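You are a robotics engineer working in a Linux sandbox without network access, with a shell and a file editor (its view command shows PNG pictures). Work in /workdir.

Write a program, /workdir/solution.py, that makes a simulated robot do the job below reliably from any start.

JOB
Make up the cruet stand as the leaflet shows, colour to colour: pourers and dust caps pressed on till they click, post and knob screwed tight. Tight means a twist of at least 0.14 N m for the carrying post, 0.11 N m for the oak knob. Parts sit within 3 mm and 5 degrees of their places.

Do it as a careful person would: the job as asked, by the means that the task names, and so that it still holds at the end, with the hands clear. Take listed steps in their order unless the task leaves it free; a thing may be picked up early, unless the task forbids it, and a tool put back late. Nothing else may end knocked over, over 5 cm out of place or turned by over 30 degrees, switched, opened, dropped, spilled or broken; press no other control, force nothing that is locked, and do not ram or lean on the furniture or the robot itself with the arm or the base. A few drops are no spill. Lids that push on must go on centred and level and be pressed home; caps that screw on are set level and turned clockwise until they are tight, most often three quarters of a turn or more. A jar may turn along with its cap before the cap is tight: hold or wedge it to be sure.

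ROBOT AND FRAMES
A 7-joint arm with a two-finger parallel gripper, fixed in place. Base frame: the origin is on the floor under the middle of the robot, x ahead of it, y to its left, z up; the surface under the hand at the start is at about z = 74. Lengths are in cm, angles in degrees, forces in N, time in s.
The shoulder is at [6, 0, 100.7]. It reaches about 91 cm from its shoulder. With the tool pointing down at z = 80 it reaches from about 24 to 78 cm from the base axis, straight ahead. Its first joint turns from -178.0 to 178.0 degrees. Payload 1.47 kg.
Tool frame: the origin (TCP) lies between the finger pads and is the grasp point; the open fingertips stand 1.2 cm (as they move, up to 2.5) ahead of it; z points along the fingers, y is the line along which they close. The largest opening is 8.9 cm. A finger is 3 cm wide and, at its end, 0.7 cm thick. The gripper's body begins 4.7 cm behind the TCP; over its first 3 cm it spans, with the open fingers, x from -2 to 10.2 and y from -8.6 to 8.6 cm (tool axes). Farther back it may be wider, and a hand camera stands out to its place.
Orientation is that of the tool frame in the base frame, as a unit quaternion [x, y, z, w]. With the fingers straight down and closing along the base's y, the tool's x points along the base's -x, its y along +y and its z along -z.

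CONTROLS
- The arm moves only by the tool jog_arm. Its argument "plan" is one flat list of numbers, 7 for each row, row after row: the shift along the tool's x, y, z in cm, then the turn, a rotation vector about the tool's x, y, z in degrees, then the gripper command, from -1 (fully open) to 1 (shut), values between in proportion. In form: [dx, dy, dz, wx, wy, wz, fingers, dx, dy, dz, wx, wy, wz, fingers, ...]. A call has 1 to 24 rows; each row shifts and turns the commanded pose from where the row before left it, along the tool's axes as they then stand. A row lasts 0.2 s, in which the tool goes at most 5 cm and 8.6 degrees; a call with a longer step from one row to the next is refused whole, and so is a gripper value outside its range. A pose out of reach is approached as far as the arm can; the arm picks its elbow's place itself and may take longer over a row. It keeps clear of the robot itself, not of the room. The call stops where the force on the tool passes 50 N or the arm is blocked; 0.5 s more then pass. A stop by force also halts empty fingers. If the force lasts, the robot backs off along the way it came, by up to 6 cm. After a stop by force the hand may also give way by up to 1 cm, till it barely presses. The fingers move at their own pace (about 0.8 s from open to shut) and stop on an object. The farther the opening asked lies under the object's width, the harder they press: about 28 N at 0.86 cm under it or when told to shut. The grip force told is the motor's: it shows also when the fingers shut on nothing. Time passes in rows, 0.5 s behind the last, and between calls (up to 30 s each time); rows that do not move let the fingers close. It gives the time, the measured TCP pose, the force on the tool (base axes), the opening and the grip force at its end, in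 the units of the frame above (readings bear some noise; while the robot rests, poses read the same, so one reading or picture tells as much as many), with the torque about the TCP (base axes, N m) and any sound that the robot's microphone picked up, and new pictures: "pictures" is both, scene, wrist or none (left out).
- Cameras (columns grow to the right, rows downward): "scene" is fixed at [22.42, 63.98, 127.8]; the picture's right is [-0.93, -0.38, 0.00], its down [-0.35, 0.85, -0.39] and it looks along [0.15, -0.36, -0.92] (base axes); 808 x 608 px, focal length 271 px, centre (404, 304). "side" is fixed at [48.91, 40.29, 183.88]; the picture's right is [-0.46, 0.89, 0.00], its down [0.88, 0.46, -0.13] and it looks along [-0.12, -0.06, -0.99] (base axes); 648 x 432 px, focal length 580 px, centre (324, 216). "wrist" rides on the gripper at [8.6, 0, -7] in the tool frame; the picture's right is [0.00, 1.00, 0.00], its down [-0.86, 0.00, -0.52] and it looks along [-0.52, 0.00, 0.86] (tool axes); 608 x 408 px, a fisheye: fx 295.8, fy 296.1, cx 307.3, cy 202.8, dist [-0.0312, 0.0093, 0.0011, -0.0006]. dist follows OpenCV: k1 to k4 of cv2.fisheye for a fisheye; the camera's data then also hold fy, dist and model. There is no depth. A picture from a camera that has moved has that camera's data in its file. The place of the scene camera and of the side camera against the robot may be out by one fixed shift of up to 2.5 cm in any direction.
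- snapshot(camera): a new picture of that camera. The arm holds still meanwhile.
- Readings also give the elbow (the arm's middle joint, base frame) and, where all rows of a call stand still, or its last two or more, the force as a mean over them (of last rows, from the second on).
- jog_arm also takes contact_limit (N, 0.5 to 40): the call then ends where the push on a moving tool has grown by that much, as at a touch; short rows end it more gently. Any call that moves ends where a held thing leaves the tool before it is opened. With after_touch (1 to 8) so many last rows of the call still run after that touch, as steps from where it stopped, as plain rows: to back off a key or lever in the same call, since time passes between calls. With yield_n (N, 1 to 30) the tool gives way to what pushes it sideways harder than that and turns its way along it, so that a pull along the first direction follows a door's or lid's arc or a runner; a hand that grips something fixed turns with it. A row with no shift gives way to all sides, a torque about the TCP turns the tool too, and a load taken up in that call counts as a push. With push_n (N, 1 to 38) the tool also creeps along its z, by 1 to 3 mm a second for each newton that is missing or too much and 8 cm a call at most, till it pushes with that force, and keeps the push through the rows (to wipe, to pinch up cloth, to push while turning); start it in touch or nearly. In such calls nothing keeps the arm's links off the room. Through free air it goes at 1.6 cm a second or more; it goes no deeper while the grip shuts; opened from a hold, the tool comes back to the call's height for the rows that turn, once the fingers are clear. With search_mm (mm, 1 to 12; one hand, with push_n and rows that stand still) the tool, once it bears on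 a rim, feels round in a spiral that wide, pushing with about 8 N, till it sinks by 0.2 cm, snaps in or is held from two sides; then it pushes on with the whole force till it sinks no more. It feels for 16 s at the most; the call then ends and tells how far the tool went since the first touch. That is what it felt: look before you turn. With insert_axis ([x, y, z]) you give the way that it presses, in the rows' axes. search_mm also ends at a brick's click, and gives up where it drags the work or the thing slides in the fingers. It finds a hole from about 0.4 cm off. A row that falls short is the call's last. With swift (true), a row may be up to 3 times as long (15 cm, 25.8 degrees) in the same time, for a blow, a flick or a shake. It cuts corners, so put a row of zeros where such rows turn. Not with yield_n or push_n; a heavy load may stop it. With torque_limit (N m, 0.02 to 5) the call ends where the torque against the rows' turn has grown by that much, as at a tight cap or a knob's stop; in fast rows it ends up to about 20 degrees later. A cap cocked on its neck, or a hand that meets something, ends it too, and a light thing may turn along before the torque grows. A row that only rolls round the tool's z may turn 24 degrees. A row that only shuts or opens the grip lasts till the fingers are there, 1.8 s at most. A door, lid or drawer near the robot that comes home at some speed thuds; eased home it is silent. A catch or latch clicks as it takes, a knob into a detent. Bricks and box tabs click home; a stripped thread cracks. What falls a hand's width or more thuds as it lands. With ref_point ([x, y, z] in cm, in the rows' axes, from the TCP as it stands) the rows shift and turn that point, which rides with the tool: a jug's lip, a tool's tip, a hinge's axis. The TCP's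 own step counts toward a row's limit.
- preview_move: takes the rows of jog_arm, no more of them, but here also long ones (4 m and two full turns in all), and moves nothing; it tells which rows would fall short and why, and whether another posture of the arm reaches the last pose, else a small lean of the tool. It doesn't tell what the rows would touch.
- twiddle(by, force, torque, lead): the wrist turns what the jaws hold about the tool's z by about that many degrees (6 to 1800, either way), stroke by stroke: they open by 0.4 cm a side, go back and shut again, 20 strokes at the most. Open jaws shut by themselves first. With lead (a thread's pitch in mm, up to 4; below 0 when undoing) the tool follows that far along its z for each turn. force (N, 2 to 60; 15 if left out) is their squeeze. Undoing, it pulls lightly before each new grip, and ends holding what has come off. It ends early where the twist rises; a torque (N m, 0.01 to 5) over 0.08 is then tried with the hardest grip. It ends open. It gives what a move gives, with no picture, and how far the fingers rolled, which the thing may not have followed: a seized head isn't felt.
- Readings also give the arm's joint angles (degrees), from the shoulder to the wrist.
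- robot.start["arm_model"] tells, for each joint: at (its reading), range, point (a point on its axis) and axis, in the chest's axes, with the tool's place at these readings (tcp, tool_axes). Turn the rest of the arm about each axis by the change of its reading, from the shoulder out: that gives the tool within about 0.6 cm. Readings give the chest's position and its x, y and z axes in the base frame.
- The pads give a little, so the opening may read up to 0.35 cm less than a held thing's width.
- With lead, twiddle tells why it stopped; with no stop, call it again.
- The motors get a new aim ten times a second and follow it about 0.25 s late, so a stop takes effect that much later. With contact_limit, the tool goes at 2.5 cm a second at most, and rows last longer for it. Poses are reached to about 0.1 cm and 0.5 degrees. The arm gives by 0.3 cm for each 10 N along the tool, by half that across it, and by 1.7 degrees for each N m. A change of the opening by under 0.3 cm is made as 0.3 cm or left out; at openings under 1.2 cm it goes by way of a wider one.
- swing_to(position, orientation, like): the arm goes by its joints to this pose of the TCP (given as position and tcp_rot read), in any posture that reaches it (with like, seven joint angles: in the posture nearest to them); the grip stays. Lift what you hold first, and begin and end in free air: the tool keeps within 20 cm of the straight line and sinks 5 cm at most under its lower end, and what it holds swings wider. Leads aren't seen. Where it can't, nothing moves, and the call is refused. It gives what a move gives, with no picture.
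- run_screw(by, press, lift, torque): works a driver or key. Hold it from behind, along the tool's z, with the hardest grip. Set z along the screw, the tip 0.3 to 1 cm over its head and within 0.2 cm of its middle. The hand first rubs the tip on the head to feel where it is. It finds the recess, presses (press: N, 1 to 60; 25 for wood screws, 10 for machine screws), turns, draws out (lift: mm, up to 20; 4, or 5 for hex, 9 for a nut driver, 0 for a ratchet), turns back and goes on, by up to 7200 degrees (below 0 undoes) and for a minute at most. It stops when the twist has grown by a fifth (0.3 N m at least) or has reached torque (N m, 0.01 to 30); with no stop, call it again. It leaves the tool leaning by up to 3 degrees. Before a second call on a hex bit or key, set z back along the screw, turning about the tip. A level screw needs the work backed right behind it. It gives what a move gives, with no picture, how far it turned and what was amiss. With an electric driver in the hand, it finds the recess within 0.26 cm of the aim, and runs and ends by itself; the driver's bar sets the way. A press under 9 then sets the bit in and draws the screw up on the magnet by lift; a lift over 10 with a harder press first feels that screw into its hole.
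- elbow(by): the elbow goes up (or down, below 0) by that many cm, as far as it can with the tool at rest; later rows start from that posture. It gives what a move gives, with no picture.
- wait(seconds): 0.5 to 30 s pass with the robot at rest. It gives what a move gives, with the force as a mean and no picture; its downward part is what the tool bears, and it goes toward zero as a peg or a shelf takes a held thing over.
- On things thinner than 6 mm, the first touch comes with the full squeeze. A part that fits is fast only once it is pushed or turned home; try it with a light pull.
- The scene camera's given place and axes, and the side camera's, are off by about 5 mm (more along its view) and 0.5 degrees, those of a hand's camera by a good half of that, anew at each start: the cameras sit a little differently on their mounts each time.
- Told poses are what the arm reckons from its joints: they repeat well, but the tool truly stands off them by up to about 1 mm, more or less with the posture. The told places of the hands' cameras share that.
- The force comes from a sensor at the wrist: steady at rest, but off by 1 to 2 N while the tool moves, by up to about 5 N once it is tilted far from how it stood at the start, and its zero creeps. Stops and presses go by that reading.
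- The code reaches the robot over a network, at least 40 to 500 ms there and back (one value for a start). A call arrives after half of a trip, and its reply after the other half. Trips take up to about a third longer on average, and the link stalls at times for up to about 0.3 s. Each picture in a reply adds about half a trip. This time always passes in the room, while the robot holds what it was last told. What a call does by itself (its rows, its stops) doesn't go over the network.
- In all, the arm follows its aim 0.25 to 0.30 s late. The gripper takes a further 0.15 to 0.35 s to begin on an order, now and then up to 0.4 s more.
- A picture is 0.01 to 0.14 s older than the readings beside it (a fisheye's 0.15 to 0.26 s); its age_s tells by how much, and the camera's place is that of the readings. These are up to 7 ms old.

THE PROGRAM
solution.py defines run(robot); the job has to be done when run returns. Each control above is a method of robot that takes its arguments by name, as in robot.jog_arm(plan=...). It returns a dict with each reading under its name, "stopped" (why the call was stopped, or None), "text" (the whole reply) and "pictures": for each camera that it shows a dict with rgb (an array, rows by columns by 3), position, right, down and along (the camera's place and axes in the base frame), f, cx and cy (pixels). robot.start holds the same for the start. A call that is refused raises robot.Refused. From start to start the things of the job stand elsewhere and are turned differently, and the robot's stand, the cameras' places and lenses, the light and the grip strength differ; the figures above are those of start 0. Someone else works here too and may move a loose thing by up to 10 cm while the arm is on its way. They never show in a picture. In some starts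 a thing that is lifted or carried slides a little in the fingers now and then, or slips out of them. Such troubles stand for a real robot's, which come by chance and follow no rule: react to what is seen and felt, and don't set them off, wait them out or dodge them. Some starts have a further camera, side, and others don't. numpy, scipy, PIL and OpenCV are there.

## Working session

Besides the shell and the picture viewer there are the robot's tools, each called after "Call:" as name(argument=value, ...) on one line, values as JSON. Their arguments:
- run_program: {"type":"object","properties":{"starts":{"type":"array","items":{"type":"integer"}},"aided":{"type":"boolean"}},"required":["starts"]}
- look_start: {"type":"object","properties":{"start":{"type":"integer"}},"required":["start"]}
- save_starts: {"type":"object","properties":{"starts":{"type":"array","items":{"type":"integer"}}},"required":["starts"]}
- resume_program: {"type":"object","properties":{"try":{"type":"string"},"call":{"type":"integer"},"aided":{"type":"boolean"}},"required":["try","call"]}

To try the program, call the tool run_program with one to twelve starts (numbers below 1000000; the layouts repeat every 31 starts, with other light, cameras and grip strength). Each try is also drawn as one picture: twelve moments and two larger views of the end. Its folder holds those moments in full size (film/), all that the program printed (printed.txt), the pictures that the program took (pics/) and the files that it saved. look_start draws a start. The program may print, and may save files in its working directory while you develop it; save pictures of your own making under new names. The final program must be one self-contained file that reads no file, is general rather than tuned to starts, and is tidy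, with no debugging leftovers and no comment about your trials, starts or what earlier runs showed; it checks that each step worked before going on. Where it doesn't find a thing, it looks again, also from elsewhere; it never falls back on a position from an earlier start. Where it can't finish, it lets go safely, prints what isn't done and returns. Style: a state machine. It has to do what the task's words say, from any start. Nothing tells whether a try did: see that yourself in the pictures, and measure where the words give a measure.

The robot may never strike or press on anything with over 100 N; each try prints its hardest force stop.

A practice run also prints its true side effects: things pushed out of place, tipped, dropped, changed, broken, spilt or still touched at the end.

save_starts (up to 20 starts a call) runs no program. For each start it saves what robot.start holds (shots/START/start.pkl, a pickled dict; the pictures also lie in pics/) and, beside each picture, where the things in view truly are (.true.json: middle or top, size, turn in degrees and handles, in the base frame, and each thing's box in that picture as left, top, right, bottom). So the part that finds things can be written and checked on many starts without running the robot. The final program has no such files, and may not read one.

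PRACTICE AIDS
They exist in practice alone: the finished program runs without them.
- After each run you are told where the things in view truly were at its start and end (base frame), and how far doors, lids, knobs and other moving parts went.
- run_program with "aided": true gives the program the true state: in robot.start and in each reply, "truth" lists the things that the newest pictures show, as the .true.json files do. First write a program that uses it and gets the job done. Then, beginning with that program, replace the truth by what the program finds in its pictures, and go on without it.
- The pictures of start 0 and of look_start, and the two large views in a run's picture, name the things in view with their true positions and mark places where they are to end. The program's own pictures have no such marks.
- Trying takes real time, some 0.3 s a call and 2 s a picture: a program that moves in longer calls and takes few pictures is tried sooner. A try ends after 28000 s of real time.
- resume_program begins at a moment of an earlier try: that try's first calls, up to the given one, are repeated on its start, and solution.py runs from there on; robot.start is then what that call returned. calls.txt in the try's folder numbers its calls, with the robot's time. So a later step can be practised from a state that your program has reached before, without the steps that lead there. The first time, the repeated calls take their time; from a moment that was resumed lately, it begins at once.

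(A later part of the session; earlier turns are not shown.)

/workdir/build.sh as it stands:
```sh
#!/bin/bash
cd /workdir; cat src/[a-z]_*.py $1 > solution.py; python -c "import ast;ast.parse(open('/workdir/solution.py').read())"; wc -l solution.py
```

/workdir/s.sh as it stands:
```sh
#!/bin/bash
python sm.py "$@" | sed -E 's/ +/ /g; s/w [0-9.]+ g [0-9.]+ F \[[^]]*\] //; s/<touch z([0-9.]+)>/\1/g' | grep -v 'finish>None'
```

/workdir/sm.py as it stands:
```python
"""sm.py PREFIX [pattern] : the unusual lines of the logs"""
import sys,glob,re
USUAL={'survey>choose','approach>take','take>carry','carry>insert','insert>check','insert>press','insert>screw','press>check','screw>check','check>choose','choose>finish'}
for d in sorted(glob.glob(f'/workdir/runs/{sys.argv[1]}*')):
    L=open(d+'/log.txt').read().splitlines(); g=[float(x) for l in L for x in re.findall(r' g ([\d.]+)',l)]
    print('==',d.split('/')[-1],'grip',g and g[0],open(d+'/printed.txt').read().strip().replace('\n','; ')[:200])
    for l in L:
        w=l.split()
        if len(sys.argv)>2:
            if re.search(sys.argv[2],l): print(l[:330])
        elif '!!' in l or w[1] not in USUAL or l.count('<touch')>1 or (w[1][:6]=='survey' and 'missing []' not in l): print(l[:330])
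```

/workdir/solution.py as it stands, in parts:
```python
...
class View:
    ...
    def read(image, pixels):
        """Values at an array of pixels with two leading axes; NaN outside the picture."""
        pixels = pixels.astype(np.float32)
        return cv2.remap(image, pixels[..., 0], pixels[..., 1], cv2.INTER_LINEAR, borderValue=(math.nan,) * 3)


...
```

Call:
run_program(starts=[71,72,73,74,75,76,77,78,79,80,81,82], aided=true)

```text
start 71: the program ran to its end; ended at 896 s after 296 calls; force stops 0; side effects: none; picture: runs/040_start71/film.png
truly, at the start (base frame, cm): marble cruet base middle [1.8, 54.2, 76.1], turned 8.0 degrees; olive oil cruet middle [-24.8, 59.5, 80.9], turned 141.0 degrees; cork drip collar middle [37.8, 48.3, 74.5], turned -118.0 degrees; sunflower oil cruet middle [-36.7, 41.8, 80.9], turned -116.0 degrees; cork drip collar middle [45.3, 44.6, 74.5], turned 86.0 degrees; wine vinegar cruet middle [-12.7, 43.3, 80.9], turned 90.0 degrees; cork drip collar middle [2.4, 33.5, 74.5], turned -2.0 degrees; rice vinegar cruet middle [-11.7, 36.1, 80.9], turned 155.0 degrees; cork drip collar middle [12.1, 30.1, 74.5], turned 143.0 degrees; carrying post middle [36.0, 59.6, 84.7], turned -92.0 degrees; green pourer middle [21.7, 60.1, 79.0], turned -2.0 degrees; green dust cap middle [50.0, 45.4, 74.9], turned -55.0 degrees; yellow pourer middle [30.7, 59.8, 79.0], turned -2.0 degrees; yellow dust cap middle [12.8, 39.2, 74.9], turned 31.0 degrees; red pourer middle [17.2, 60.3, 79.0], turned -2.0 degrees; red dust cap middle [14.3, 43.2, 74.9], turned 68.0 degrees
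truly, at the end (base frame, cm): marble cruet base middle [1.8, 54.2, 76.1], turned 8.0 degrees; olive oil cruet middle [-3.5, 58.1, 82.1], turned 123.0 degrees; cork drip collar middle [5.7, 59.6, 86.9], turned -84.0 degrees; sunflower oil cruet middle [5.7, 59.5, 82.1], turned -172.0 degrees; cork drip collar middle [-3.5, 58.2, 86.9], turned 166.0 degrees; wine vinegar cruet middle [-2.2, 48.8, 82.1], turned 66.0 degrees; cork drip collar middle [-2.2, 48.8, 86.9], turned 1.0 degrees; rice vinegar cruet middle [7.1, 50.2, 82.1], turned 127.0 degrees; cork drip collar middle [7.1, 50.1, 86.9], turned 154.0 degrees; carrying post middle [1.8, 54.2, 87.0], turned -62.0 degrees; green pourer middle [-3.5, 58.1, 90.8], turned 78.0 degrees; green dust cap middle [-3.5, 58.1, 93.9], turned -3.0 degrees; yellow pourer middle [5.7, 59.5, 90.8], turned 47.0 degrees; yellow dust cap middle [5.7, 59.5, 93.9], turned 52.0 degrees; red pourer middle [-2.2, 48.8, 90.8], turned 10.0 degrees; red dust cap middle [-2.2, 48.8, 93.9], turned 78.0 degrees

start 72: the program ran to its end; ended at 937 s after 293 calls; force stops 0; side effects: none; picture: runs/040_start72/film.png
truly, at the start (base frame, cm): marble cruet base middle [38.8, 43.6, 76.1], turned 41.0 degrees; olive oil cruet middle [31.0, 75.9, 80.9], turned 137.0 degrees; cork drip collar middle [30.0, 29.3, 74.5], turned 84.0 degrees; sunflower oil cruet middle [2.4, 53.9, 80.9], turned 115.0 degrees; cork drip collar middle [50.4, 16.0, 74.5], turned -155.0 degrees; wine vinegar cruet middle [19.9, 60.3, 80.9], turned 103.0 degrees; cork drip collar middle [34.2, 17.9, 74.5], turned 142.0 degrees; rice vinegar cruet middle [31.8, 64.7, 80.9], turned -37.0 degrees; cork drip collar middle [64.1, 9.7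, 74.5], turned 73.0 degrees; carrying post middle [68.1, 22.3, 84.7], turned -145.0 degrees; green pourer middle [59.8, 33.9, 79.0], turned -55.0 degrees; green dust cap middle [41.6, 6.8, 74.9], turned -24.0 degrees; yellow pourer middle [65.0, 26.6, 79.0], turned -55.0 degrees; yellow dust cap middle [20.9, 49.7, 74.9], turned 163.0 degrees; red pourer middle [57.2, 37.6, 79.0], turned -55.0 degrees; red dust cap middle [45.6, 21.9, 74.9], turned -99.0 degrees
truly, at the end (base frame, cm): marble cruet base middle [38.8, 43.6, 76.1], turned 41.0 degrees; olive oil cruet middle [32.0, 44.1, 82.1], turned 124.0 degrees; cork drip collar middle [45.3, 43.2, 86.9], turned 101.0 degrees; sunflower oil cruet middle [39.2, 50.2, 82.1], turned 78.0 degrees; cork drip collar middle [39.1, 50.3, 86.9], turned -119.0 degrees; wine vinegar cruet middle [38.2, 37.0, 82.1], turned 75.0 degrees; cork drip collar middle [38.1, 37.0, 86.9], turned 156.0 degrees; rice vinegar cruet middle [45.4, 43.2, 82.1], turned -97.0 degrees; cork drip collar middle [32.0, 44.0, 86.9], turned 104.0 degrees; carrying post middle [38.8, 43.6, 87.0], turned -104.0 degrees; green pourer middle [32.0, 44.1, 90.8], turned -57.0 degrees; green dust cap middle [32.0, 44.1, 93.9], turned 5.0 degrees; yellow pourer middle [39.2, 50.2, 90.8], turned 26.0 degrees; yellow dust cap middle [39.2, 50.2, 93.9], turned 146.0 degrees; red pourer middle [38.2, 37.0, 90.8], turned -101.0 degrees; red dust cap middle [38.2, 37.0, 93.9], turned -79.0 degrees

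start 73: the program ran to its end; ended at 922 s after 267 calls; force stops 0; side effects: none; picture: runs/040_start73/film.png
truly, at the start (base frame, cm): marble cruet base middle [41.8, 10.5, 76.1], turned -94.0 degrees; olive oil cruet middle [37.8, 32.8, 80.9], turned 122.0 degrees; cork drip collar middle [31.5, -10.3, 74.5], turned -147.0 degrees; sunflower oil cruet middle [58.9, 11.8, 80.9], turned 59.0 degrees; cork drip collar middle [38.9, -40.2, 74.5], turned 72.0 degrees; wine vinegar cruet middle [63.7, 31.0, 80.9], turned -105.0 degrees; cork drip collar middle [52.3, -26.6, 74.5], turned 94.0 degrees; rice vinegar cruet middle [29.7, 32.7, 80.9], turned -101.0 degrees; cork drip collar middle [34.7, -19.6, 74.5], turned 101.0 degrees; carrying post middle [65.1, -27.3, 84.7], turned -172.0 degrees; green pourer middle [63.0, -13.1, 79.0], turned -82.0 degrees; green dust cap middle [47.6, -40.5, 74.9], turned 16.0 degrees; yellow pourer middle [64.3, -22.0, 79.0], turned -82.0 degrees; yellow dust cap middle [47.2, -5.8, 74.9], turned 127.0 degrees; red pourer middle [62.4, -8.7, 79.0], turned -82.0 degrees; red dust cap middle [52.7, -5.8, 74.9], turned -158.0 degrees
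truly, at the end (base frame, cm): marble cruet base middle [41.8, 10.5, 76.1], turned -94.0 degrees; olive oil cruet middle [46.9, 14.9, 82.1], turned 96.0 degrees; cork drip collar middle [36.7, 6.3, 86.9], turned -124.0 degrees; sunflower oil cruet middle [46.1, 5.6, 82.1], turned 24.0 degrees; cork drip collar middle [46.9, 14.9, 86.9], turned 143.0 degrees; wine vinegar cruet middle [37.5, 15.7, 82.1], turned -148.0 degrees; cork drip collar middle [46.2, 5.6, 86.9], turned 102.0 degrees; rice vinegar cruet middle [36.7, 6.3, 82.1], turned -153.0 degrees; cork drip collar middle [37.5, 15.7, 86.9], turned 161.0 degrees; carrying post middle [41.8, 10.5, 87.0], turned -131.0 degrees; green pourer middle [46.9, 14.9, 90.8], turned -9.0 degrees; green dust cap middle [46.9, 14.9, 93.9], turned 80.0 degrees; yellow pourer middle [46.2, 5.6, 90.8], turned -54.0 degrees; yellow dust cap middle [46.2, 5.6, 93.9], turned 133.0 degrees; red pourer middle [37.5, 15.7, 90.8], turned -88.0 degrees; red dust cap middle [37.5, 15.7, 93.9], turned -155.0 degrees

start 74: the program ran to its end; ended at 1000 s after 293 calls; force stops 0; side effects: none; picture: runs/040_start74/film.png
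truly, at the start (base frame, cm): marble cruet base middle [50.6, 36.4, 76.1], turned -76.0 degrees; olive oil cruet middle [38.3, 52.9, 80.9], turned 99.0 degrees; cork drip collar middle [39.5, -7.1, 74.5], turned -100.0 degrees; sunflower oil cruet middle [57.2, 66.1, 80.9], turned 106.0 degrees; cork drip collar middle [30.8, 24.0, 74.5], turned 45.0 degrees; wine vinegar cruet middle [32.9, 62.4, 80.9], turned 126.0 degrees; cork drip collar middle [31.1, 10.8, 74.5], turned -86.0 degrees; rice vinegar cruet middle [35.1, 41.0, 80.9], turned 170.0 degrees; cork drip collar middle [72.7, 2.0, 74.5], turned 178.0 degrees; carrying post middle [54.3, -1.0, 84.7], turned 164.0 degrees; green pourer middle [58.2, 12.7, 79.0], turned -106.0 degrees; green dust cap middle [48.4, 19.4, 74.9], turned 57.0 degrees; yellow pourer middle [55.7, 4.1, 79.0], turned -106.0 degrees; yellow dust cap middle [37.0, 27.8, 74.9], turned 4.0 degrees; red pourer middle [59.4, 17.1, 79.0], turned -106.0 degrees; red dust cap middle [39.0, 10.1, 74.9], turned 92.0 degrees
truly, at the end (base frame, cm): marble cruet base middle [50.6, 36.4, 76.1], turned -76.0 degrees; olive oil cruet middle [53.9, 42.1, 82.1], turned 86.0 degrees; cork drip collar middle [53.8, 42.1, 86.9], turned -47.0 degrees; sunflower oil cruet middle [56.1, 33.0, 82.1], turned 127.0 degrees; cork drip collar middle [47.2, 30.7, 86.9], turned 35.0 degrees; wine vinegar cruet middle [45.0, 39.9, 82.1], turned 65.0 degrees; cork drip collar middle [44.9, 39.9, 86.9], turned -44.0 degrees; rice vinegar cruet middle [47.2, 30.7, 82.1], turned 132.0 degrees; cork drip collar middle [56.2, 33.0, 86.9], turned 170.0 degrees; carrying post middle [50.6, 36.4, 87.0], turned -156.0 degrees; green pourer middle [53.9, 42.1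, 90.8], turned -78.0 degrees; green dust cap middle [53.9, 42.1, 93.9], turned 73.0 degrees; yellow pourer middle [56.1, 33.0, 90.8], turned -107.0 degrees; yellow dust cap middle [56.1, 33.0, 93.9], turned -64.0 degrees; red pourer middle [45.0, 39.9, 90.8], turned -118.0 degrees; red dust cap middle [45.0, 39.9, 93.9], turned 90.0 degrees

start 75: the program ran to its end; ended at 910 s after 286 calls; force stops 0; side effects: none; picture: runs/040_start75/film.png
truly, at the start (base frame, cm): marble cruet base middle [4.1, 60.8, 76.1], turned -5.0 degrees; olive oil cruet middle [-16.2, 59.7, 80.9], turned -32.0 degrees; cork drip collar middle [23.7, 33.1, 74.5], turned 107.0 degrees; sunflower oil cruet middle [11.9, 41.4, 80.9], turned 135.0 degrees; cork drip collar middle [26.4, 46.4, 74.5], turned -172.0 degrees; wine vinegar cruet middle [-11.8, 48.7, 80.9], turned 87.0 degrees; cork drip collar middle [28.8, 55.0, 74.5], turned 73.0 degrees; rice vinegar cruet middle [-23.3, 45.4, 80.9], turned 19.0 degrees; cork drip collar middle [35.1, 41.7, 74.5], turned -154.0 degrees; carrying post middle [37.3, 62.5, 84.7], turned -90.0 degrees; green pourer middle [23.0, 62.5, 79.0], turned 0.0 degrees; green dust cap middle [-5.0, 48.4, 74.9], turned -63.0 degrees; yellow pourer middle [32.0, 62.5, 79.0], turned 0.0 degrees; yellow dust cap middle [19.7, 49.0, 74.9], turned 175.0 degrees; red pourer middle [18.5, 62.5, 79.0], turned 0.0 degrees; red dust cap middle [28.7, 69.2, 74.9], turned -86.0 degrees
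truly, at the end (base frame, cm): marble cruet base middle [4.1, 60.8, 76.1], turned -5.0 degrees; olive oil cruet middle [-0.1, 65.9, 82.1], turned -47.0 degrees; cork drip collar middle [0.0, 65.9, 86.9], turned 141.0 degrees; sunflower oil cruet middle [9.2, 65.0, 82.1], turned 120.0 degrees; cork drip collar middle [-1.0, 56.5, 86.9], turned -141.0 degrees; wine vinegar cruet middle [-1.0, 56.5, 82.1], turned 54.0 degrees; cork drip collar middle [8.5, 55.8, 86.9], turned 102.0 degrees; rice vinegar cruet middle [8.4, 55.8, 82.1], turned -16.0 degrees; cork drip collar middle [9.3, 65.1, 86.9], turned -142.0 degrees; carrying post middle [4.1, 60.8, 87.0], turned -65.0 degrees; green pourer middle [-0.1, 65.9, 90.8], turned 71.0 degrees; green dust cap middle [-0.1, 65.9, 93.9], turned -47.0 degrees; yellow pourer middle [9.2, 65.0, 90.8], turned 40.0 degrees; yellow dust cap middle [9.2, 65.0, 93.9], turned -172.0 degrees; red pourer middle [-1.0, 56.5, 90.8], turned 29.0 degrees; red dust cap middle [-1.0, 56.5, 93.9], turned -79.0 degrees

start 76: the program ran to its end; ended at 917 s after 314 calls; force stops 0; side effects: none; picture: runs/040_start76/film.png
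truly, at the start (base frame, cm): marble cruet base middle [2.4, 50.8, 76.1], turned -2.0 degrees; olive oil cruet middle [-33.6, 45.0, 80.9], turned -62.0 degrees; cork drip collar middle [3.0, 69.5, 74.5], turned 175.0 degrees; sunflower oil cruet middle [-13.8, 43.1, 80.9], turned 62.0 degrees; cork drip collar middle [24.2, 43.9, 74.5], turned 133.0 degrees; wine vinegar cruet middle [-22.5, 37.1, 80.9], turned -54.0 degrees; cork drip collar middle [44.5, 48.8, 74.5], turned -60.0 degrees; rice vinegar cruet middle [-40.2, 54.7, 80.9], turned -134.0 degrees; cork drip collar middle [25.2, 69.3, 74.5], turned 90.0 degrees; carrying post middle [35.4, 62.4, 84.7], turned -91.0 degrees; green pourer middle [21.2, 62.7, 79.0], turned -1.0 degrees; green dust cap middle [48.2, 63.5, 74.9], turned -129.0 degrees; yellow pourer middle [30.1, 62.5, 79.0], turned -1.0 degrees; yellow dust cap middle [36.2, 39.9, 74.9], turned -66.0 degrees; red pourer middle [16.7, 62.8, 79.0], turned -1.0 degrees; red dust cap middle [-1.1, 64.4, 74.9], turned 17.0 degrees
truly, at the end (base frame, cm): marble cruet base middle [2.4, 50.8, 76.1], turned -2.0 degrees; olive oil cruet middle [-2.1, 55.7, 82.1], turned -95.0 degrees; cork drip collar middle [6.9, 46.0, 86.9], turned -148.0 degrees; sunflower oil cruet middle [7.4, 55.3, 82.1], turned 16.0 degrees; cork drip collar middle [-2.5, 46.3, 86.9], turned 146.0 degrees; wine vinegar cruet middle [-2.4, 46.3, 82.1], turned -102.0 degrees; cork drip collar middle [-2.1, 55.7, 86.9], turned -13.0 degrees; rice vinegar cruet middle [6.9, 45.9, 82.1], turned -175.0 degrees; cork drip collar middle [7.4, 55.2, 86.9], turned -176.0 degrees; carrying post middle [2.4, 50.8, 87.0], turned -63.0 degrees; green pourer middle [-2.1, 55.7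, 90.8], turned 66.0 degrees; green dust cap middle [-2.1, 55.7, 93.9], turned -88.0 degrees; yellow pourer middle [7.4, 55.3, 90.8], turned 37.0 degrees; yellow dust cap middle [7.4, 55.3, 93.9], turned -40.0 degrees; red pourer middle [-2.4, 46.3, 90.8], turned 0.0 degrees; red dust cap middle [-2.4, 46.3, 93.9], turned -19.0 degrees

start 77: the program ran to its end; ended at 933 s after 284 calls; force stops 0; side effects: none; picture: runs/040_start77/film.png
truly, at the start (base frame, cm): marble cruet base middle [24.1, 51.1, 76.1], turned -46.0 degrees; olive oil cruet middle [40.8, 55.4, 80.9], turned 110.0 degrees; cork drip collar middle [51.3, 13.5, 74.5], turned 62.0 degrees; sunflower oil cruet middle [4.9, 57.4, 80.9], turned -115.0 degrees; cork drip collar middle [46.9, 24.2, 74.5], turned -122.0 degrees; wine vinegar cruet middle [19.1, 73.1, 80.9], turned 126.0 degrees; cork drip collar middle [20.5, 35.5, 74.5], turned -6.0 degrees; rice vinegar cruet middle [5.6, 42.6, 80.9], turned 164.0 degrees; cork drip collar middle [69.0, 50.6, 74.5], turned -178.0 degrees; carrying post middle [56.4, 32.0, 84.7], turned -135.0 degrees; green pourer middle [46.3, 42.1, 79.0], turned -45.0 degrees; green dust cap middle [29.6, 21.3, 74.9], turned -66.0 degrees; yellow pourer middle [52.7, 35.7, 79.0], turned -45.0 degrees; yellow dust cap middle [26.2, 33.4, 74.9], turned -95.0 degrees; red pourer middle [43.1, 45.3, 79.0], turned -45.0 degrees; red dust cap middle [31.1, 33.0, 74.9], turned -145.0 degrees
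truly, at the end (base frame, cm): marble cruet base middle [24.1, 51.1, 76.1], turned -46.0 degrees; olive oil cruet middle [24.1, 57.8, 82.1], turned 125.0 degrees; cork drip collar middle [30.7, 51.1, 86.9], turned 69.0 degrees; sunflower oil cruet middle [30.7, 51.1, 82.1], turned 178.0 degrees; cork drip collar middle [17.4, 51.1, 86.9], turned -115.0 degrees; wine vinegar cruet middle [17.5, 51.1, 82.1], turned 94.0 degrees; cork drip collar middle [24.1, 44.4, 86.9], turned 14.0 degrees; rice vinegar cruet middle [24.0, 44.4, 82.1], turned 121.0 degrees; cork drip collar middle [24.0, 57.8, 86.9], turned 67.0 degrees; carrying post middle [24.1, 51.1, 87.0], turned -96.0 degrees; green pourer middle [24.1, 57.8, 90.8], turned -29.0 degrees; green dust cap middle [24.1, 57.8, 93.9], turned -36.0 degrees; yellow pourer middle [30.7, 51.1, 90.8], turned -48.0 degrees; yellow dust cap middle [30.7, 51.1, 93.9], turned -110.0 degrees; red pourer middle [17.5, 51.1, 90.8], turned -59.0 degrees; red dust cap middle [17.5, 51.1, 93.9], turned -121.0 degrees

start 78: the program ran to its end; ended at 907 s after 277 calls; force stops 0; side effects: none; picture: runs/040_start78/film.png
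truly, at the start (base frame, cm): marble cruet base middle [46.1, 6.4, 76.1], turned -167.0 degrees; olive oil cruet middle [62.2, 19.1, 80.9], turned 151.0 degrees; cork drip collar middle [58.0, -40.7, 74.5], turned -62.0 degrees; sunflower oil cruet middle [34.0, 37.6, 80.9], turned -168.0 degrees; cork drip collar middle [29.5, 0.4, 74.5], turned -165.0 degrees; wine vinegar cruet middle [52.1, 26.0, 80.9], turned -4.0 degrees; cork drip collar middle [77.4, -19.3, 74.5], turned -172.0 degrees; rice vinegar cruet middle [36.7, 25.8, 80.9], turned 84.0 degrees; cork drip collar middle [46.9, -20.8, 74.5], turned -112.0 degrees; carrying post middle [57.6, -27.1, 84.7], turned -177.0 degrees; green pourer middle [56.8, -12.8, 79.0], turned -87.0 degrees; green dust cap middle [44.2, -7.8, 74.9], turned -124.0 degrees; yellow pourer middle [57.3, -21.8, 79.0], turned -87.0 degrees; yellow dust cap middle [63.8, -9.0, 74.9], turned -157.0 degrees; red pourer middle [56.6, -8.3, 79.0], turned -87.0 degrees; red dust cap middle [60.1, 2.9, 74.9], turned 12.0 degrees
truly, at the end (base frame, cm): marble cruet base middle [46.1, 6.4, 76.1], turned -167.0 degrees; olive oil cruet middle [51.8, 3.0, 82.1], turned 126.0 degrees; cork drip collar middle [51.8, 3.0, 86.9], turned -33.0 degrees; sunflower oil cruet middle [42.7, 0.8, 82.1], turned 157.0 degrees; cork drip collar middle [40.4, 10.0, 86.9], turned 97.0 degrees; wine vinegar cruet middle [49.6, 12.0, 82.1], turned -18.0 degrees; cork drip collar middle [42.7, 0.8, 86.9], turned -156.0 degrees; rice vinegar cruet middle [40.4, 9.9, 82.1], turned 50.0 degrees; cork drip collar middle [49.6, 12.1, 86.9], turned -50.0 degrees; carrying post middle [46.1, 6.4, 87.0], turned -149.0 degrees; green pourer middle [51.8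, 3.0, 90.8], turned -19.0 degrees; green dust cap middle [51.8, 3.0, 93.9], turned -78.0 degrees; yellow pourer middle [42.7, 0.8, 90.8], turned -61.0 degrees; yellow dust cap middle [42.7, 0.8, 93.9], turned -147.0 degrees; red pourer middle [49.6, 12.0, 90.8], turned -62.0 degrees; red dust cap middle [49.6, 12.0, 93.9], turned 25.0 degrees

start 79: the program ran to its end; ended at 913 s after 294 calls; force stops 0; side effects: none; picture: runs/040_start79/film.png
truly, at the start (base frame, cm): marble cruet base middle [5.7, 55.7, 76.1], turned -104.0 degrees; olive oil cruet middle [-30.1, 61.0, 80.9], turned 118.0 degrees; cork drip collar middle [12.5, 40.7, 74.5], turned -124.0 degrees; sunflower oil cruet middle [-19.1, 40.9, 80.9], turned 7.0 degrees; cork drip collar middle [30.1, 46.2, 74.5], turned -172.0 degrees; wine vinegar cruet middle [-34.9, 47.9, 80.9], turned -139.0 degrees; cork drip collar middle [37.2, 45.3, 74.5], turned 40.0 degrees; rice vinegar cruet middle [-17.5, 52.0, 80.9], turned -103.0 degrees; cork drip collar middle [32.6, 35.5, 74.5], turned 120.0 degrees; carrying post middle [43.7, 63.8, 84.7], turned -87.0 degrees; green pourer middle [29.4, 63.0, 79.0], turned 3.0 degrees; green dust cap middle [33.9, 53.4, 74.9], turned 7.0 degrees; yellow pourer middle [38.4, 63.5, 79.0], turned 3.0 degrees; yellow dust cap middle [19.2, 61.0, 74.9], turned 155.0 degrees; red pourer middle [24.9, 62.7, 79.0], turned 3.0 degrees; red dust cap middle [46.5, 43.7, 74.9], turned -67.0 degrees
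truly, at the end (base frame, cm): marble cruet base middle [5.7, 55.7, 76.1], turned -104.0 degrees; olive oil cruet middle [11.4, 59.1, 82.1], turned 41.0 degrees; cork drip collar middle [0.0, 52.4, 86.9], turned -129.0 degrees; sunflower oil cruet middle [9.0, 49.9, 82.1], turned -28.0 degrees; cork drip collar middle [2.2, 61.4, 86.9], turned -101.0 degrees; wine vinegar cruet middle [2.2, 61.4, 82.1], turned -176.0 degrees; cork drip collar middle [9.0, 49.8, 86.9], turned 71.0 degrees; rice vinegar cruet middle [0.0, 52.4, 82.1], turned -150.0 degrees; cork drip collar middle [11.4, 59.1, 86.9], turned 150.0 degrees; carrying post middle [5.7, 55.7, 87.0], turned -57.0 degrees; green pourer middle [11.4, 59.1, 90.8], turned 36.0 degrees; green dust cap middle [11.4, 59.1, 93.9], turned 19.0 degrees; yellow pourer middle [9.0, 49.9, 90.8], turned 30.0 degrees; yellow dust cap middle [9.0, 49.9, 93.9], turned 154.0 degrees; red pourer middle [2.2, 61.4, 90.8], turned 63.0 degrees; red dust cap middle [2.2, 61.4, 93.9], turned -20.0 degrees

start 80: the program ran to its end; ended at 880 s after 277 calls; force stops 0; side effects: none; picture: runs/040_start80/film.png
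truly, at the start (base frame, cm): marble cruet base middle [3.1, 48.2, 76.1], turned -13.0 degrees; olive oil cruet middle [-20.2, 31.5, 80.9], turned -96.0 degrees; cork drip collar middle [42.7, 46.2, 74.5], turned 2.0 degrees; sunflower oil cruet middle [-14.2, 43.8, 80.9], turned 103.0 degrees; cork drip collar middle [4.0, 30.5, 74.5], turned 141.0 degrees; wine vinegar cruet middle [-13.9, 52.4, 80.9], turned 98.0 degrees; cork drip collar middle [22.4, 31.8, 74.5], turned -17.0 degrees; rice vinegar cruet middle [-21.5, 58.7, 80.9], turned 114.0 degrees; cork drip collar middle [22.5, 43.4, 74.5], turned 23.0 degrees; carrying post middle [41.3, 56.3, 84.7], turned -100.0 degrees; green pourer middle [27.2, 58.7, 79.0], turned -10.0 degrees; green dust cap middle [14.1, 34.0, 74.9], turned 154.0 degrees; yellow pourer middle [36.1, 57.2, 79.0], turned -10.0 degrees; yellow dust cap middle [38.7, 28.4, 74.9], turned 84.0 degrees; red pourer middle [22.8, 59.5, 79.0], turned -10.0 degrees; red dust cap middle [16.5, 42.1, 74.9], turned -174.0 degrees
truly, at the end (base frame, cm): marble cruet base middle [3.1, 48.2, 76.1], turned -13.0 degrees; olive oil cruet middle [-0.4, 53.9, 82.1], turned -130.0 degrees; cork drip collar middle [-0.4, 54.0, 86.9], turned 51.0 degrees; sunflower oil cruet middle [8.8, 51.7, 82.1], turned 45.0 degrees; cork drip collar middle [-2.6, 44.7, 86.9], turned 175.0 degrees; wine vinegar cruet middle [-2.6, 44.8, 82.1], turned 58.0 degrees; cork drip collar middle [8.8, 51.8, 86.9], turned -19.0 degrees; rice vinegar cruet middle [6.6, 42.6, 82.1], turned 77.0 degrees; cork drip collar middle [6.6, 42.6, 86.9], turned 54.0 degrees; carrying post middle [3.1, 48.2, 87.0], turned -65.0 degrees; green pourer middle [-0.4, 53.9, 90.8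], turned 66.0 degrees; green dust cap middle [-0.4, 53.9, 93.9], turned 175.0 degrees; yellow pourer middle [8.8, 51.7, 90.8], turned -15.0 degrees; yellow dust cap middle [8.8, 51.7, 93.9], turned 120.0 degrees; red pourer middle [-2.6, 44.8, 90.8], turned -12.0 degrees; red dust cap middle [-2.6, 44.8, 93.9], turned -130.0 degrees

start 81: the program ran to its end; ended at 921 s after 318 calls; force stops 0; side effects: none; picture: runs/040_start81/film.png
truly, at the start (base frame, cm): marble cruet base middle [49.4, 21.1, 76.1], turned -89.0 degrees; olive oil cruet middle [32.6, 31.4, 80.9], turned -106.0 degrees; cork drip collar middle [44.6, -2.1, 74.5], turned 161.0 degrees; sunflower oil cruet middle [30.8, 17.7, 80.9], turned -146.0 degrees; cork drip collar middle [34.5, 2.3, 74.5], turned 60.0 degrees; wine vinegar cruet middle [52.3, 37.7, 80.9], turned 95.0 degrees; cork drip collar middle [33.2, -20.6, 74.5], turned -86.0 degrees; rice vinegar cruet middle [64.3, 29.8, 80.9], turned -137.0 degrees; cork drip collar middle [52.7, -25.9, 74.5], turned -38.0 degrees; carrying post middle [65.2, -20.0, 84.7], turned -178.0 degrees; green pourer middle [64.6, -5.8, 79.0], turned -88.0 degrees; green dust cap middle [49.7, 5.8, 74.9], turned 144.0 degrees; yellow pourer middle [64.9, -14.8, 79.0], turned -88.0 degrees; yellow dust cap middle [61.7, -29.1, 74.9], turned 30.0 degrees; red pourer middle [64.4, -1.3, 79.0], turned -88.0 degrees; red dust cap middle [38.6, -9.5, 74.9], turned -4.0 degrees
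truly, at the end (base frame, cm): marble cruet base middle [49.4, 21.1, 76.1], turned -89.0 degrees; olive oil cruet middle [54.0, 25.9, 82.1], turned -128.0 degrees; cork drip collar middle [44.7, 25.6, 86.9], turned 158.0 degrees; sunflower oil cruet middle [54.2, 16.5, 82.1], turned 157.0 degrees; cork drip collar middle [44.6, 16.5, 86.9], turned 58.0 degrees; wine vinegar cruet middle [44.6, 25.7, 82.1], turned 90.0 degrees; cork drip collar middle [54.2, 16.5, 86.9], turned -66.0 degrees; rice vinegar cruet middle [44.7, 16.5, 82.1], turned -161.0 degrees; cork drip collar middle [54.0, 26.0, 86.9], turned 18.0 degrees; carrying post middle [49.4, 21.1, 87.0], turned -132.0 degrees; green pourer middle [54.0, 25.9, 90.8], turned -5.0 degrees; green dust cap middle [54.0, 25.9, 93.9], turned 165.0 degrees; yellow pourer middle [54.2, 16.5, 90.8], turned -85.0 degrees; yellow dust cap middle [54.2, 16.5, 93.9], turned 67.0 degrees; red pourer middle [44.6, 25.7, 90.8], turned -63.0 degrees; red dust cap middle [44.6, 25.7, 93.9], turned 17.0 degrees

start 82: the program ran to its end; ended at 931 s after 314 calls; force stops 0; side effects: none; picture: runs/040_start82/film.png
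truly, at the start (base frame, cm): marble cruet base middle [29.3, 40.8, 76.1], turned 30.0 degrees; olive oil cruet middle [34.6, 59.5, 80.9], turned -98.0 degrees; cork drip collar middle [59.0, 1.7, 74.5], turned -89.0 degrees; sunflower oil cruet middle [10.6, 37.9, 80.9], turned -42.0 degrees; cork drip collar middle [52.5, 12.3, 74.5], turned -105.0 degrees; wine vinegar cruet middle [11.6, 57.8, 80.9], turned -66.0 degrees; cork drip collar middle [42.6, 31.2, 74.5], turned 134.0 degrees; rice vinegar cruet middle [9.6, 70.9, 80.9], turned 131.0 degrees; cork drip collar middle [39.7, 12.5, 74.5], turned 54.0 degrees; carrying post middle [69.4, 21.3, 84.7], turned -133.0 degrees; green pourer middle [58.9, 31.0, 79.0], turned -43.0 degrees; green dust cap middle [30.5, 21.0, 74.9], turned 7.0 degrees; yellow pourer middle [65.5, 24.9, 79.0], turned -43.0 degrees; yellow dust cap middle [62.3, 19.1, 74.9], turned -118.0 degrees; red pourer middle [55.6, 34.1, 79.0], turned -43.0 degrees; red dust cap middle [51.0, 21.7, 74.9], turned 51.0 degrees
truly, at the end (base frame, cm): marble cruet base middle [29.3, 40.8, 76.1], turned 30.0 degrees; olive oil cruet middle [23.0, 42.5, 82.1], turned -94.0 degrees; cork drip collar middle [22.9, 42.5, 86.9], turned -28.0 degrees; sunflower oil cruet middle [31.0, 47.4, 82.1], turned -63.0 degrees; cork drip collar middle [31.0, 47.3, 86.9], turned -88.0 degrees; wine vinegar cruet middle [27.7, 34.4, 82.1], turned -113.0 degrees; cork drip collar middle [35.7, 39.2, 86.9], turned 167.0 degrees; rice vinegar cruet middle [35.8, 39.1, 82.1], turned 136.0 degrees; cork drip collar middle [27.7, 34.3, 86.9], turned 71.0 degrees; carrying post middle [29.3, 40.8, 87.0], turned -112.0 degrees; green pourer middle [23.0, 42.5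, 90.8], turned -56.0 degrees; green dust cap middle [23.0, 42.5, 93.9], turned -5.0 degrees; yellow pourer middle [31.0, 47.4, 90.8], turned 36.0 degrees; yellow dust cap middle [31.0, 47.4, 93.9], turned -74.0 degrees; red pourer middle [27.7, 34.4, 90.8], turned 19.0 degrees; red dust cap middle [27.7, 34.4, 93.9], turned 83.0 degrees
```

```bash
cd /workdir && ./s.sh 040 | cut -c1-220
```

```text
== 040_start71 grip 23.0 
t73.8 insert>screw post q3 5 n2 cpu0 foot [ 1.86 54.25 77.53] err [-0.05 -0.06 -0.33] tilt 0 !! 96.57
t349.4 insert>check collar (green) q3 8 n7 cpu0 foot [-3.43 58.12 86.41] err [-0.07 0.09 0.04] tilt 0 91.49 88.97
t418.6 carry>insert pourer (yellow) q3 6 n1 cpu0 foot [ 5.8 59.54 90.97] err [ 0.01 -0.02 -0.57] tilt 0 !! aim [-0.08 0. ] tw 10.0 P 0 <see_held [ 0.15 -0.02 0.65 -0.08] [0.33]>
t425.4 insert>press pourer (yellow) q3 6 n3 cpu0 foot [ 5.73 59.58 87.93] err [-0.03 0.02 -0.63] tilt 0 !! 92.25
t434.0 press>check pourer (yellow) q3 6 n7 cpu0 foot [ 5.75 59.67 87.8 ] err [-0.05 0.07 -0.6 ] tilt 1 !! <snap F15.9 z92.12>
t557.7 approach>inspect cap (green) q3 1 n1 cpu0 pitch 0 twist 0 cost 2.4 foot [50.08 45.5 74. ] err [-0.08 -0.1 0. ] tilt 0
t572.4 inspect>take cap (green) q3 -18 n4 cpu1 foot [50.02 45.54 74. ] err [-0.02 -0.14 0. ] tilt 0
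== 040_start72 grip 25.8 
t309.3 insert>check cruet (green) q3 31 n11 cpu0 foot [31.94 43.96 75.2 ] err [0.03 0.14 0. ] tilt 0 90.92 89.77
t312.7 check>inspect cruet (green) q3 28 n2 cpu0 err [ 0.04 -0.03 -0. ] tilt 0 <sits [0. 0. 0.] [0.] !!>
t328.9 inspect>choose cruet (green) q3 15 n4 cpu0 foot [31.96 44.13 75.2 ] err [ 0.04 -0.03 -0. ] tilt 0 <sits [ 0. -0.15 -0.05] [0.45 0.48 0.37 0.54]>
t762.4 insert>screw knob q3 17 n10 cpu0 foot [38.73 43.5 96.45] 100.95 100.38
== 040_start73 grip 25.5 
== 040_start74 grip 28.2 
t214.1 carry>insert cruet (green) q3 16 n1 cpu0 foot [54.05 42.2 78.89] err [ 0.05 -0.1 -0.49] tilt 0 !! aim [0. 0.] tw 0.0 P 0 <see_held [0.1 0.03 0.23 0.63] [0.67]>
t220.8 insert>check cruet (green) q3 16 n2 cpu0 foot [53.86 42.16 75.76] err [ 0.04 -0.06 -0.56] tilt 0 !! 90.01
t315.8 check>inspect cruet (yellow) q3 72 n2 cpu0 err [-0.02 -0.02 -0. ] tilt 0 <sits [0. 0. 0.] [0.] !!>
t337.5 inspect>choose cruet (yellow) q3 -8 n6 cpu0 foot [56.12 33.02 75.2 ] err [-0.02 -0.02 -0. ] tilt 0 <sits [-0.06 0.01 -0.05] [0.68 0.59 0.63 0.61]>
t822.1 insert>screw knob q3 -13 n10 cpu0 foot [50.45 36.43 96.44] 101.37 100.77
== 040_start75 grip 28.1 
== 040_start76 grip 20.7 
t745.1 insert>screw knob q3 85 n40 cpu0 foot [ 2.46 50.61 96.44] 101.08 100.94 101.17 101.03 101.04 101.16 101.18 100.98 100.4
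== 040_start77 grip 26.0 
== 040_start78 grip 28.4 
t305.8 take>inspect collar (green) q3 -18 n5 cpu0 
t320.7 inspect>choose collar (green) q3 -37 n4 cpu0 foot [ 51.05 -39.54 74. ] err [ 0.05 -0.06 -0.05] tilt 0
== 040_start79 grip 26.6 
t548.2 insert>press pourer (yellow) q3 20 n3 cpu0 foot [ 8.93 49.83 87.65] err [ 0.07 0.08 -0.35] tilt 0 !! 92.15
t556.1 press>check pourer (yellow) q3 20 n6 cpu0 foot [ 8.95 49.95 87.52] err [ 0.05 0.12 -0.32] tilt 0 !! <snap F16.9 z92.02>
t735.0 insert>screw knob q3 20 n9 cpu0 foot [ 5.67 55.58 96.45] 100.88 100.34
== 040_start80 grip 27.9 
t715.5 insert>screw knob q3 26 n7 cpu0 foot [ 3.2 48.18 96.45] 100.96 100.38
== 040_start81 grip 28.2 
t270.8 insert>check cruet (blue) q3 19 n10 cpu0 foot [44.54 16.43 75.23] err [ 0.16 -0.01 -0.03] tilt 0 90.53 89.42
t357.0 insert>check collar (yellow) q3 27 n5 cpu0 foot [54.15 16.45 86.1 ] err [0.05 0.05 0.35] tilt 1 !! 88.68
t515.8 insert>press pourer (green) q3 5 n5 cpu0 foot [53.97 25.88 87.67] err [ 0.02 0.03 -0.37] tilt 0 !! 91.99
t743.1 insert>screw knob q3 6 n25 cpu0 foot [49.28 21.06 96.42] 100.96 100.98 101.11 100.42
== 040_start82 grip 25.6 
t271.8 insert>check cruet (green) q3 35 n10 cpu0 foot [23.03 42.4 75.22] err [-0.04 0.07 -0.02] tilt 0 90.5 89.39
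t321.4 take>inspect collar (yellow) q3 -15 n5 cpu0 
t335.7 inspect>choose collar (yellow) q3 -21 n4 cpu1 foot [51.19 18.14 74. ] err [-0.09 0.06 -0.05] tilt 0
t447.5 insert>check collar (green) q3 4 n5 cpu0 foot [22.97 42.4 86.4 ] err [0.03 0. 0.15] tilt 4 !! 89.01
t757.7 insert>screw knob q3 18 n12 cpu0 foot [29.28 40.79 96.46] 100.93 100.42
```

```bash
cd /workdir && for d in runs/0*/; do [ -f $d/log.txt ] || continue; if grep -q "FORCED-SLIP\|FAKE-SLIDE" $d/log.txt || grep -q "_DROP\|hook\|FORCED" $d/solution.py; then continue; fi; n=$(grep -c "take>carry" $d/log.txt); [ $n -ge 10 ] && echo "$d $n $(grep "EXC.*Slipped" $d/log.txt | awk '{printf "%s:%s ",$2,$3}')"; done | awk '{n++; c+=$2; if (NF>2) print} END {print n" runs", c" carries"}'; ./s.sh 038 "Stopping|FORCED" | cut -c1-170
```

```text
runs/022_start12/ 18 take:pourer 
runs/027_start31/ 19 carry:collar 
runs/037_start52/ 19 carry:knob 
runs/037_start55/ 20 carry:cruet park:cap 
runs/037_start56/ 19 carry:collar 
runs/037_start60/ 18 take:cruet 
71 runs 1249 carries
== 038_start63 grip 27.9 Stopping: cruet (green): too many goes to find it; Not done: cruet (green); Not done: collar (blue); Not done: collar (red); Not done: collar (ye
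t0 FORCED-SLIP cruet (green) [-3.76 52.82 78.83] place [ 1.27 53.32 75.2 ]
== 038_start64 grip 27.6 Stopping: no room to take cap (yellow); Not done: cap (yellow); Not done: knob
t0 FORCED-SLIP collar (green) [ 7.76 62.46 89.76] place [ 7.79 62.52 86.4 ]
t0 FORCED-SLIP pourer (blue) [33.53 61.03 80.27] place [16.84 52.75 87.2 ]
t0 FORCED-SLIP cap (yellow) [17.26 62.07 95.46] place [17.19 62.13 93. ]
t0 FORCED-SLIP cap (green) [17.59 45.62 88.23] place [ 7.79 62.52 93. ]
== 038_start65 grip 27.6 Stopping: pourer (green): too many goes to find it; Not done: pourer (green); Not done: cap (blue); Not done: cap (red); Not done: cap (yellow); 
t0 FORCED-SLIP pourer (green) [41.73 9.24 93.32] place [42.88 13.94 87.2 ]
== 038_start66 grip 28.2 Stopping: collar (green): too many goes to find it; Not done: collar (blue); Not done: collar (red); Not done: collar (yellow); Not done: collar 
t0 FORCED-SLIP cruet (yellow) [34.9 34.25 77.67] place [34.85 34.19 75.2 ]
== 038_start67 grip 23.5 Stopping: cruet (yellow): too many goes to find it; Not done: cruet (yellow); Not done: cruet (green); Not done: collar (blue); Not done: collar 
t0 FORCED-SLIP cruet (yellow) [-2.14 35.63 77.92] place [-2.01 43.97 75.2 ]
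== 038_start68 grip 24.0 Stopping: pourer (red): too many goes to grip it; Not done: pourer (blue); Not done: pourer (red); Not done: pourer (yellow); Not done: cap (blue
t0 FORCED-SLIP pourer (red) [ 3.99 53.62 91.01] place [-1.35 48.59 87.2 ]
== 038_start69 grip 28.1 Stopping: collar (blue): too many goes to find it; Not done: collar (blue); Not done: collar (red); Not done: collar (green); Not done: pourer (b
t0 FORCED-SLIP collar (yellow) [55.45 -9.12 86.45] place [59.5 17.22 86.4 ]
t0 FORCED-SLIP collar (blue) [57.05 6.27 92.23] place [58.71 7.79 86.4 ]
== 038_start70 grip 27.7 
t0 FORCED-SLIP cruet (blue) [16.8 44.2 77.89] place [16.73 44.3 75.2 ]
t0 FORCED-SLIP collar (yellow) [16.84 53.72 89.78] place [16.72 53.72 86.4 ]
t0 FORCED-SLIP cap (blue) [20.39 45.06 94.93] place [16.66 44.33 93. ]
t0 FORCED-SLIP knob [12.03 49.02 97.97] place [11.98 49.03 96. ]
```

```bash
cd /workdir && ./build.sh && (python -m pyflakes solution.py; python -m vulture solution.py; python -m pycodestyle --max-line-length=125 solution.py) 2>&1 | head; ./p - <<'E'
import ast,re,collections
s=open('solution.py').read(); t=ast.parse(s)
names=collections.Counter(re.findall(r'[A-Za-z_][A-Za-z_0-9]*',s))
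defs=set()
for n in ast.walk(t):
    if isinstance(n,(ast.FunctionDef,ast.ClassDef)): defs.add(n.name)
    if isinstance(n,ast.Name) and isinstance(n.ctx,ast.Store): defs.add(n.id)
    if isinstance(n,ast.Attribute) and isinstance(n.ctx,ast.Store): defs.add(n.attr)
    if isinstance(n,ast.arg): defs.add(n.arg)
    if isinstance(n,ast.alias): defs.add(n.asname or n.name)
print('once:',[d for d in defs if names[d]<2])
# unused locals / args
for f in ast.walk(t):
    if isinstance(f,ast.FunctionDef):
        st={n.id for n in ast.walk(f) if isinstance(n,ast.Name) and isinstance(n.ctx,ast.Store)}|{a.arg for a in f.args.args}
        ld={n.id for n in ast.walk(f) if isinstance(n,ast.Name) and isinstance(n.ctx,ast.Load)}
        u=st-ld-{'self','_','cls'}
        if u: print(f.name,u)
print('long',[(i+1,len(l)) for i,l in enumerate(s.splitlines()) if len(l)>120])
print('nodoc',[f.name for f in ast.walk(t) if isinstance(f,(ast.FunctionDef,ast.ClassDef)) and not ast.get_docstring(f)])
E
```

```text
1652 solution.py
python3.13: No module named pyflakes
python3.13: No module named vulture
python3.13: No module named pycodestyle
once: ['__str__']
long [(324, 123), (501, 128), (508, 128), (514, 127), (613, 123), (758, 121), (1285, 122), (1387, 126)]
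nodoc ['unit', 'wrap', 'heading', 'bearing', 'at_height', 'plan_grid', 'rings', 'azimuth', 'pose_at', 'raised', 'tool_axes', 'run', '__init__', '_bend', 'project', 'ray', '__init__', 'across', 'misses', 'length', '__str__', 'tint', 'shape', 'lies', 'racked', 'up', 'waist', 'adopt', 'item', 'blocks', 'scene', 'posed', 'patches', '__init__', '__init__', 'of', 'waiting', 'place_for', 'at_place', 'blocks', 'space', '__init__', 'take', 'rise', 'set_fingers', 'up', 'foot', 'pose', '__init__', '__init__', 'run', 'space', 'look_from', 'held_foot', 'clear', 'cost', 'slotted', 'fit', 'plausible', 'scene']
```

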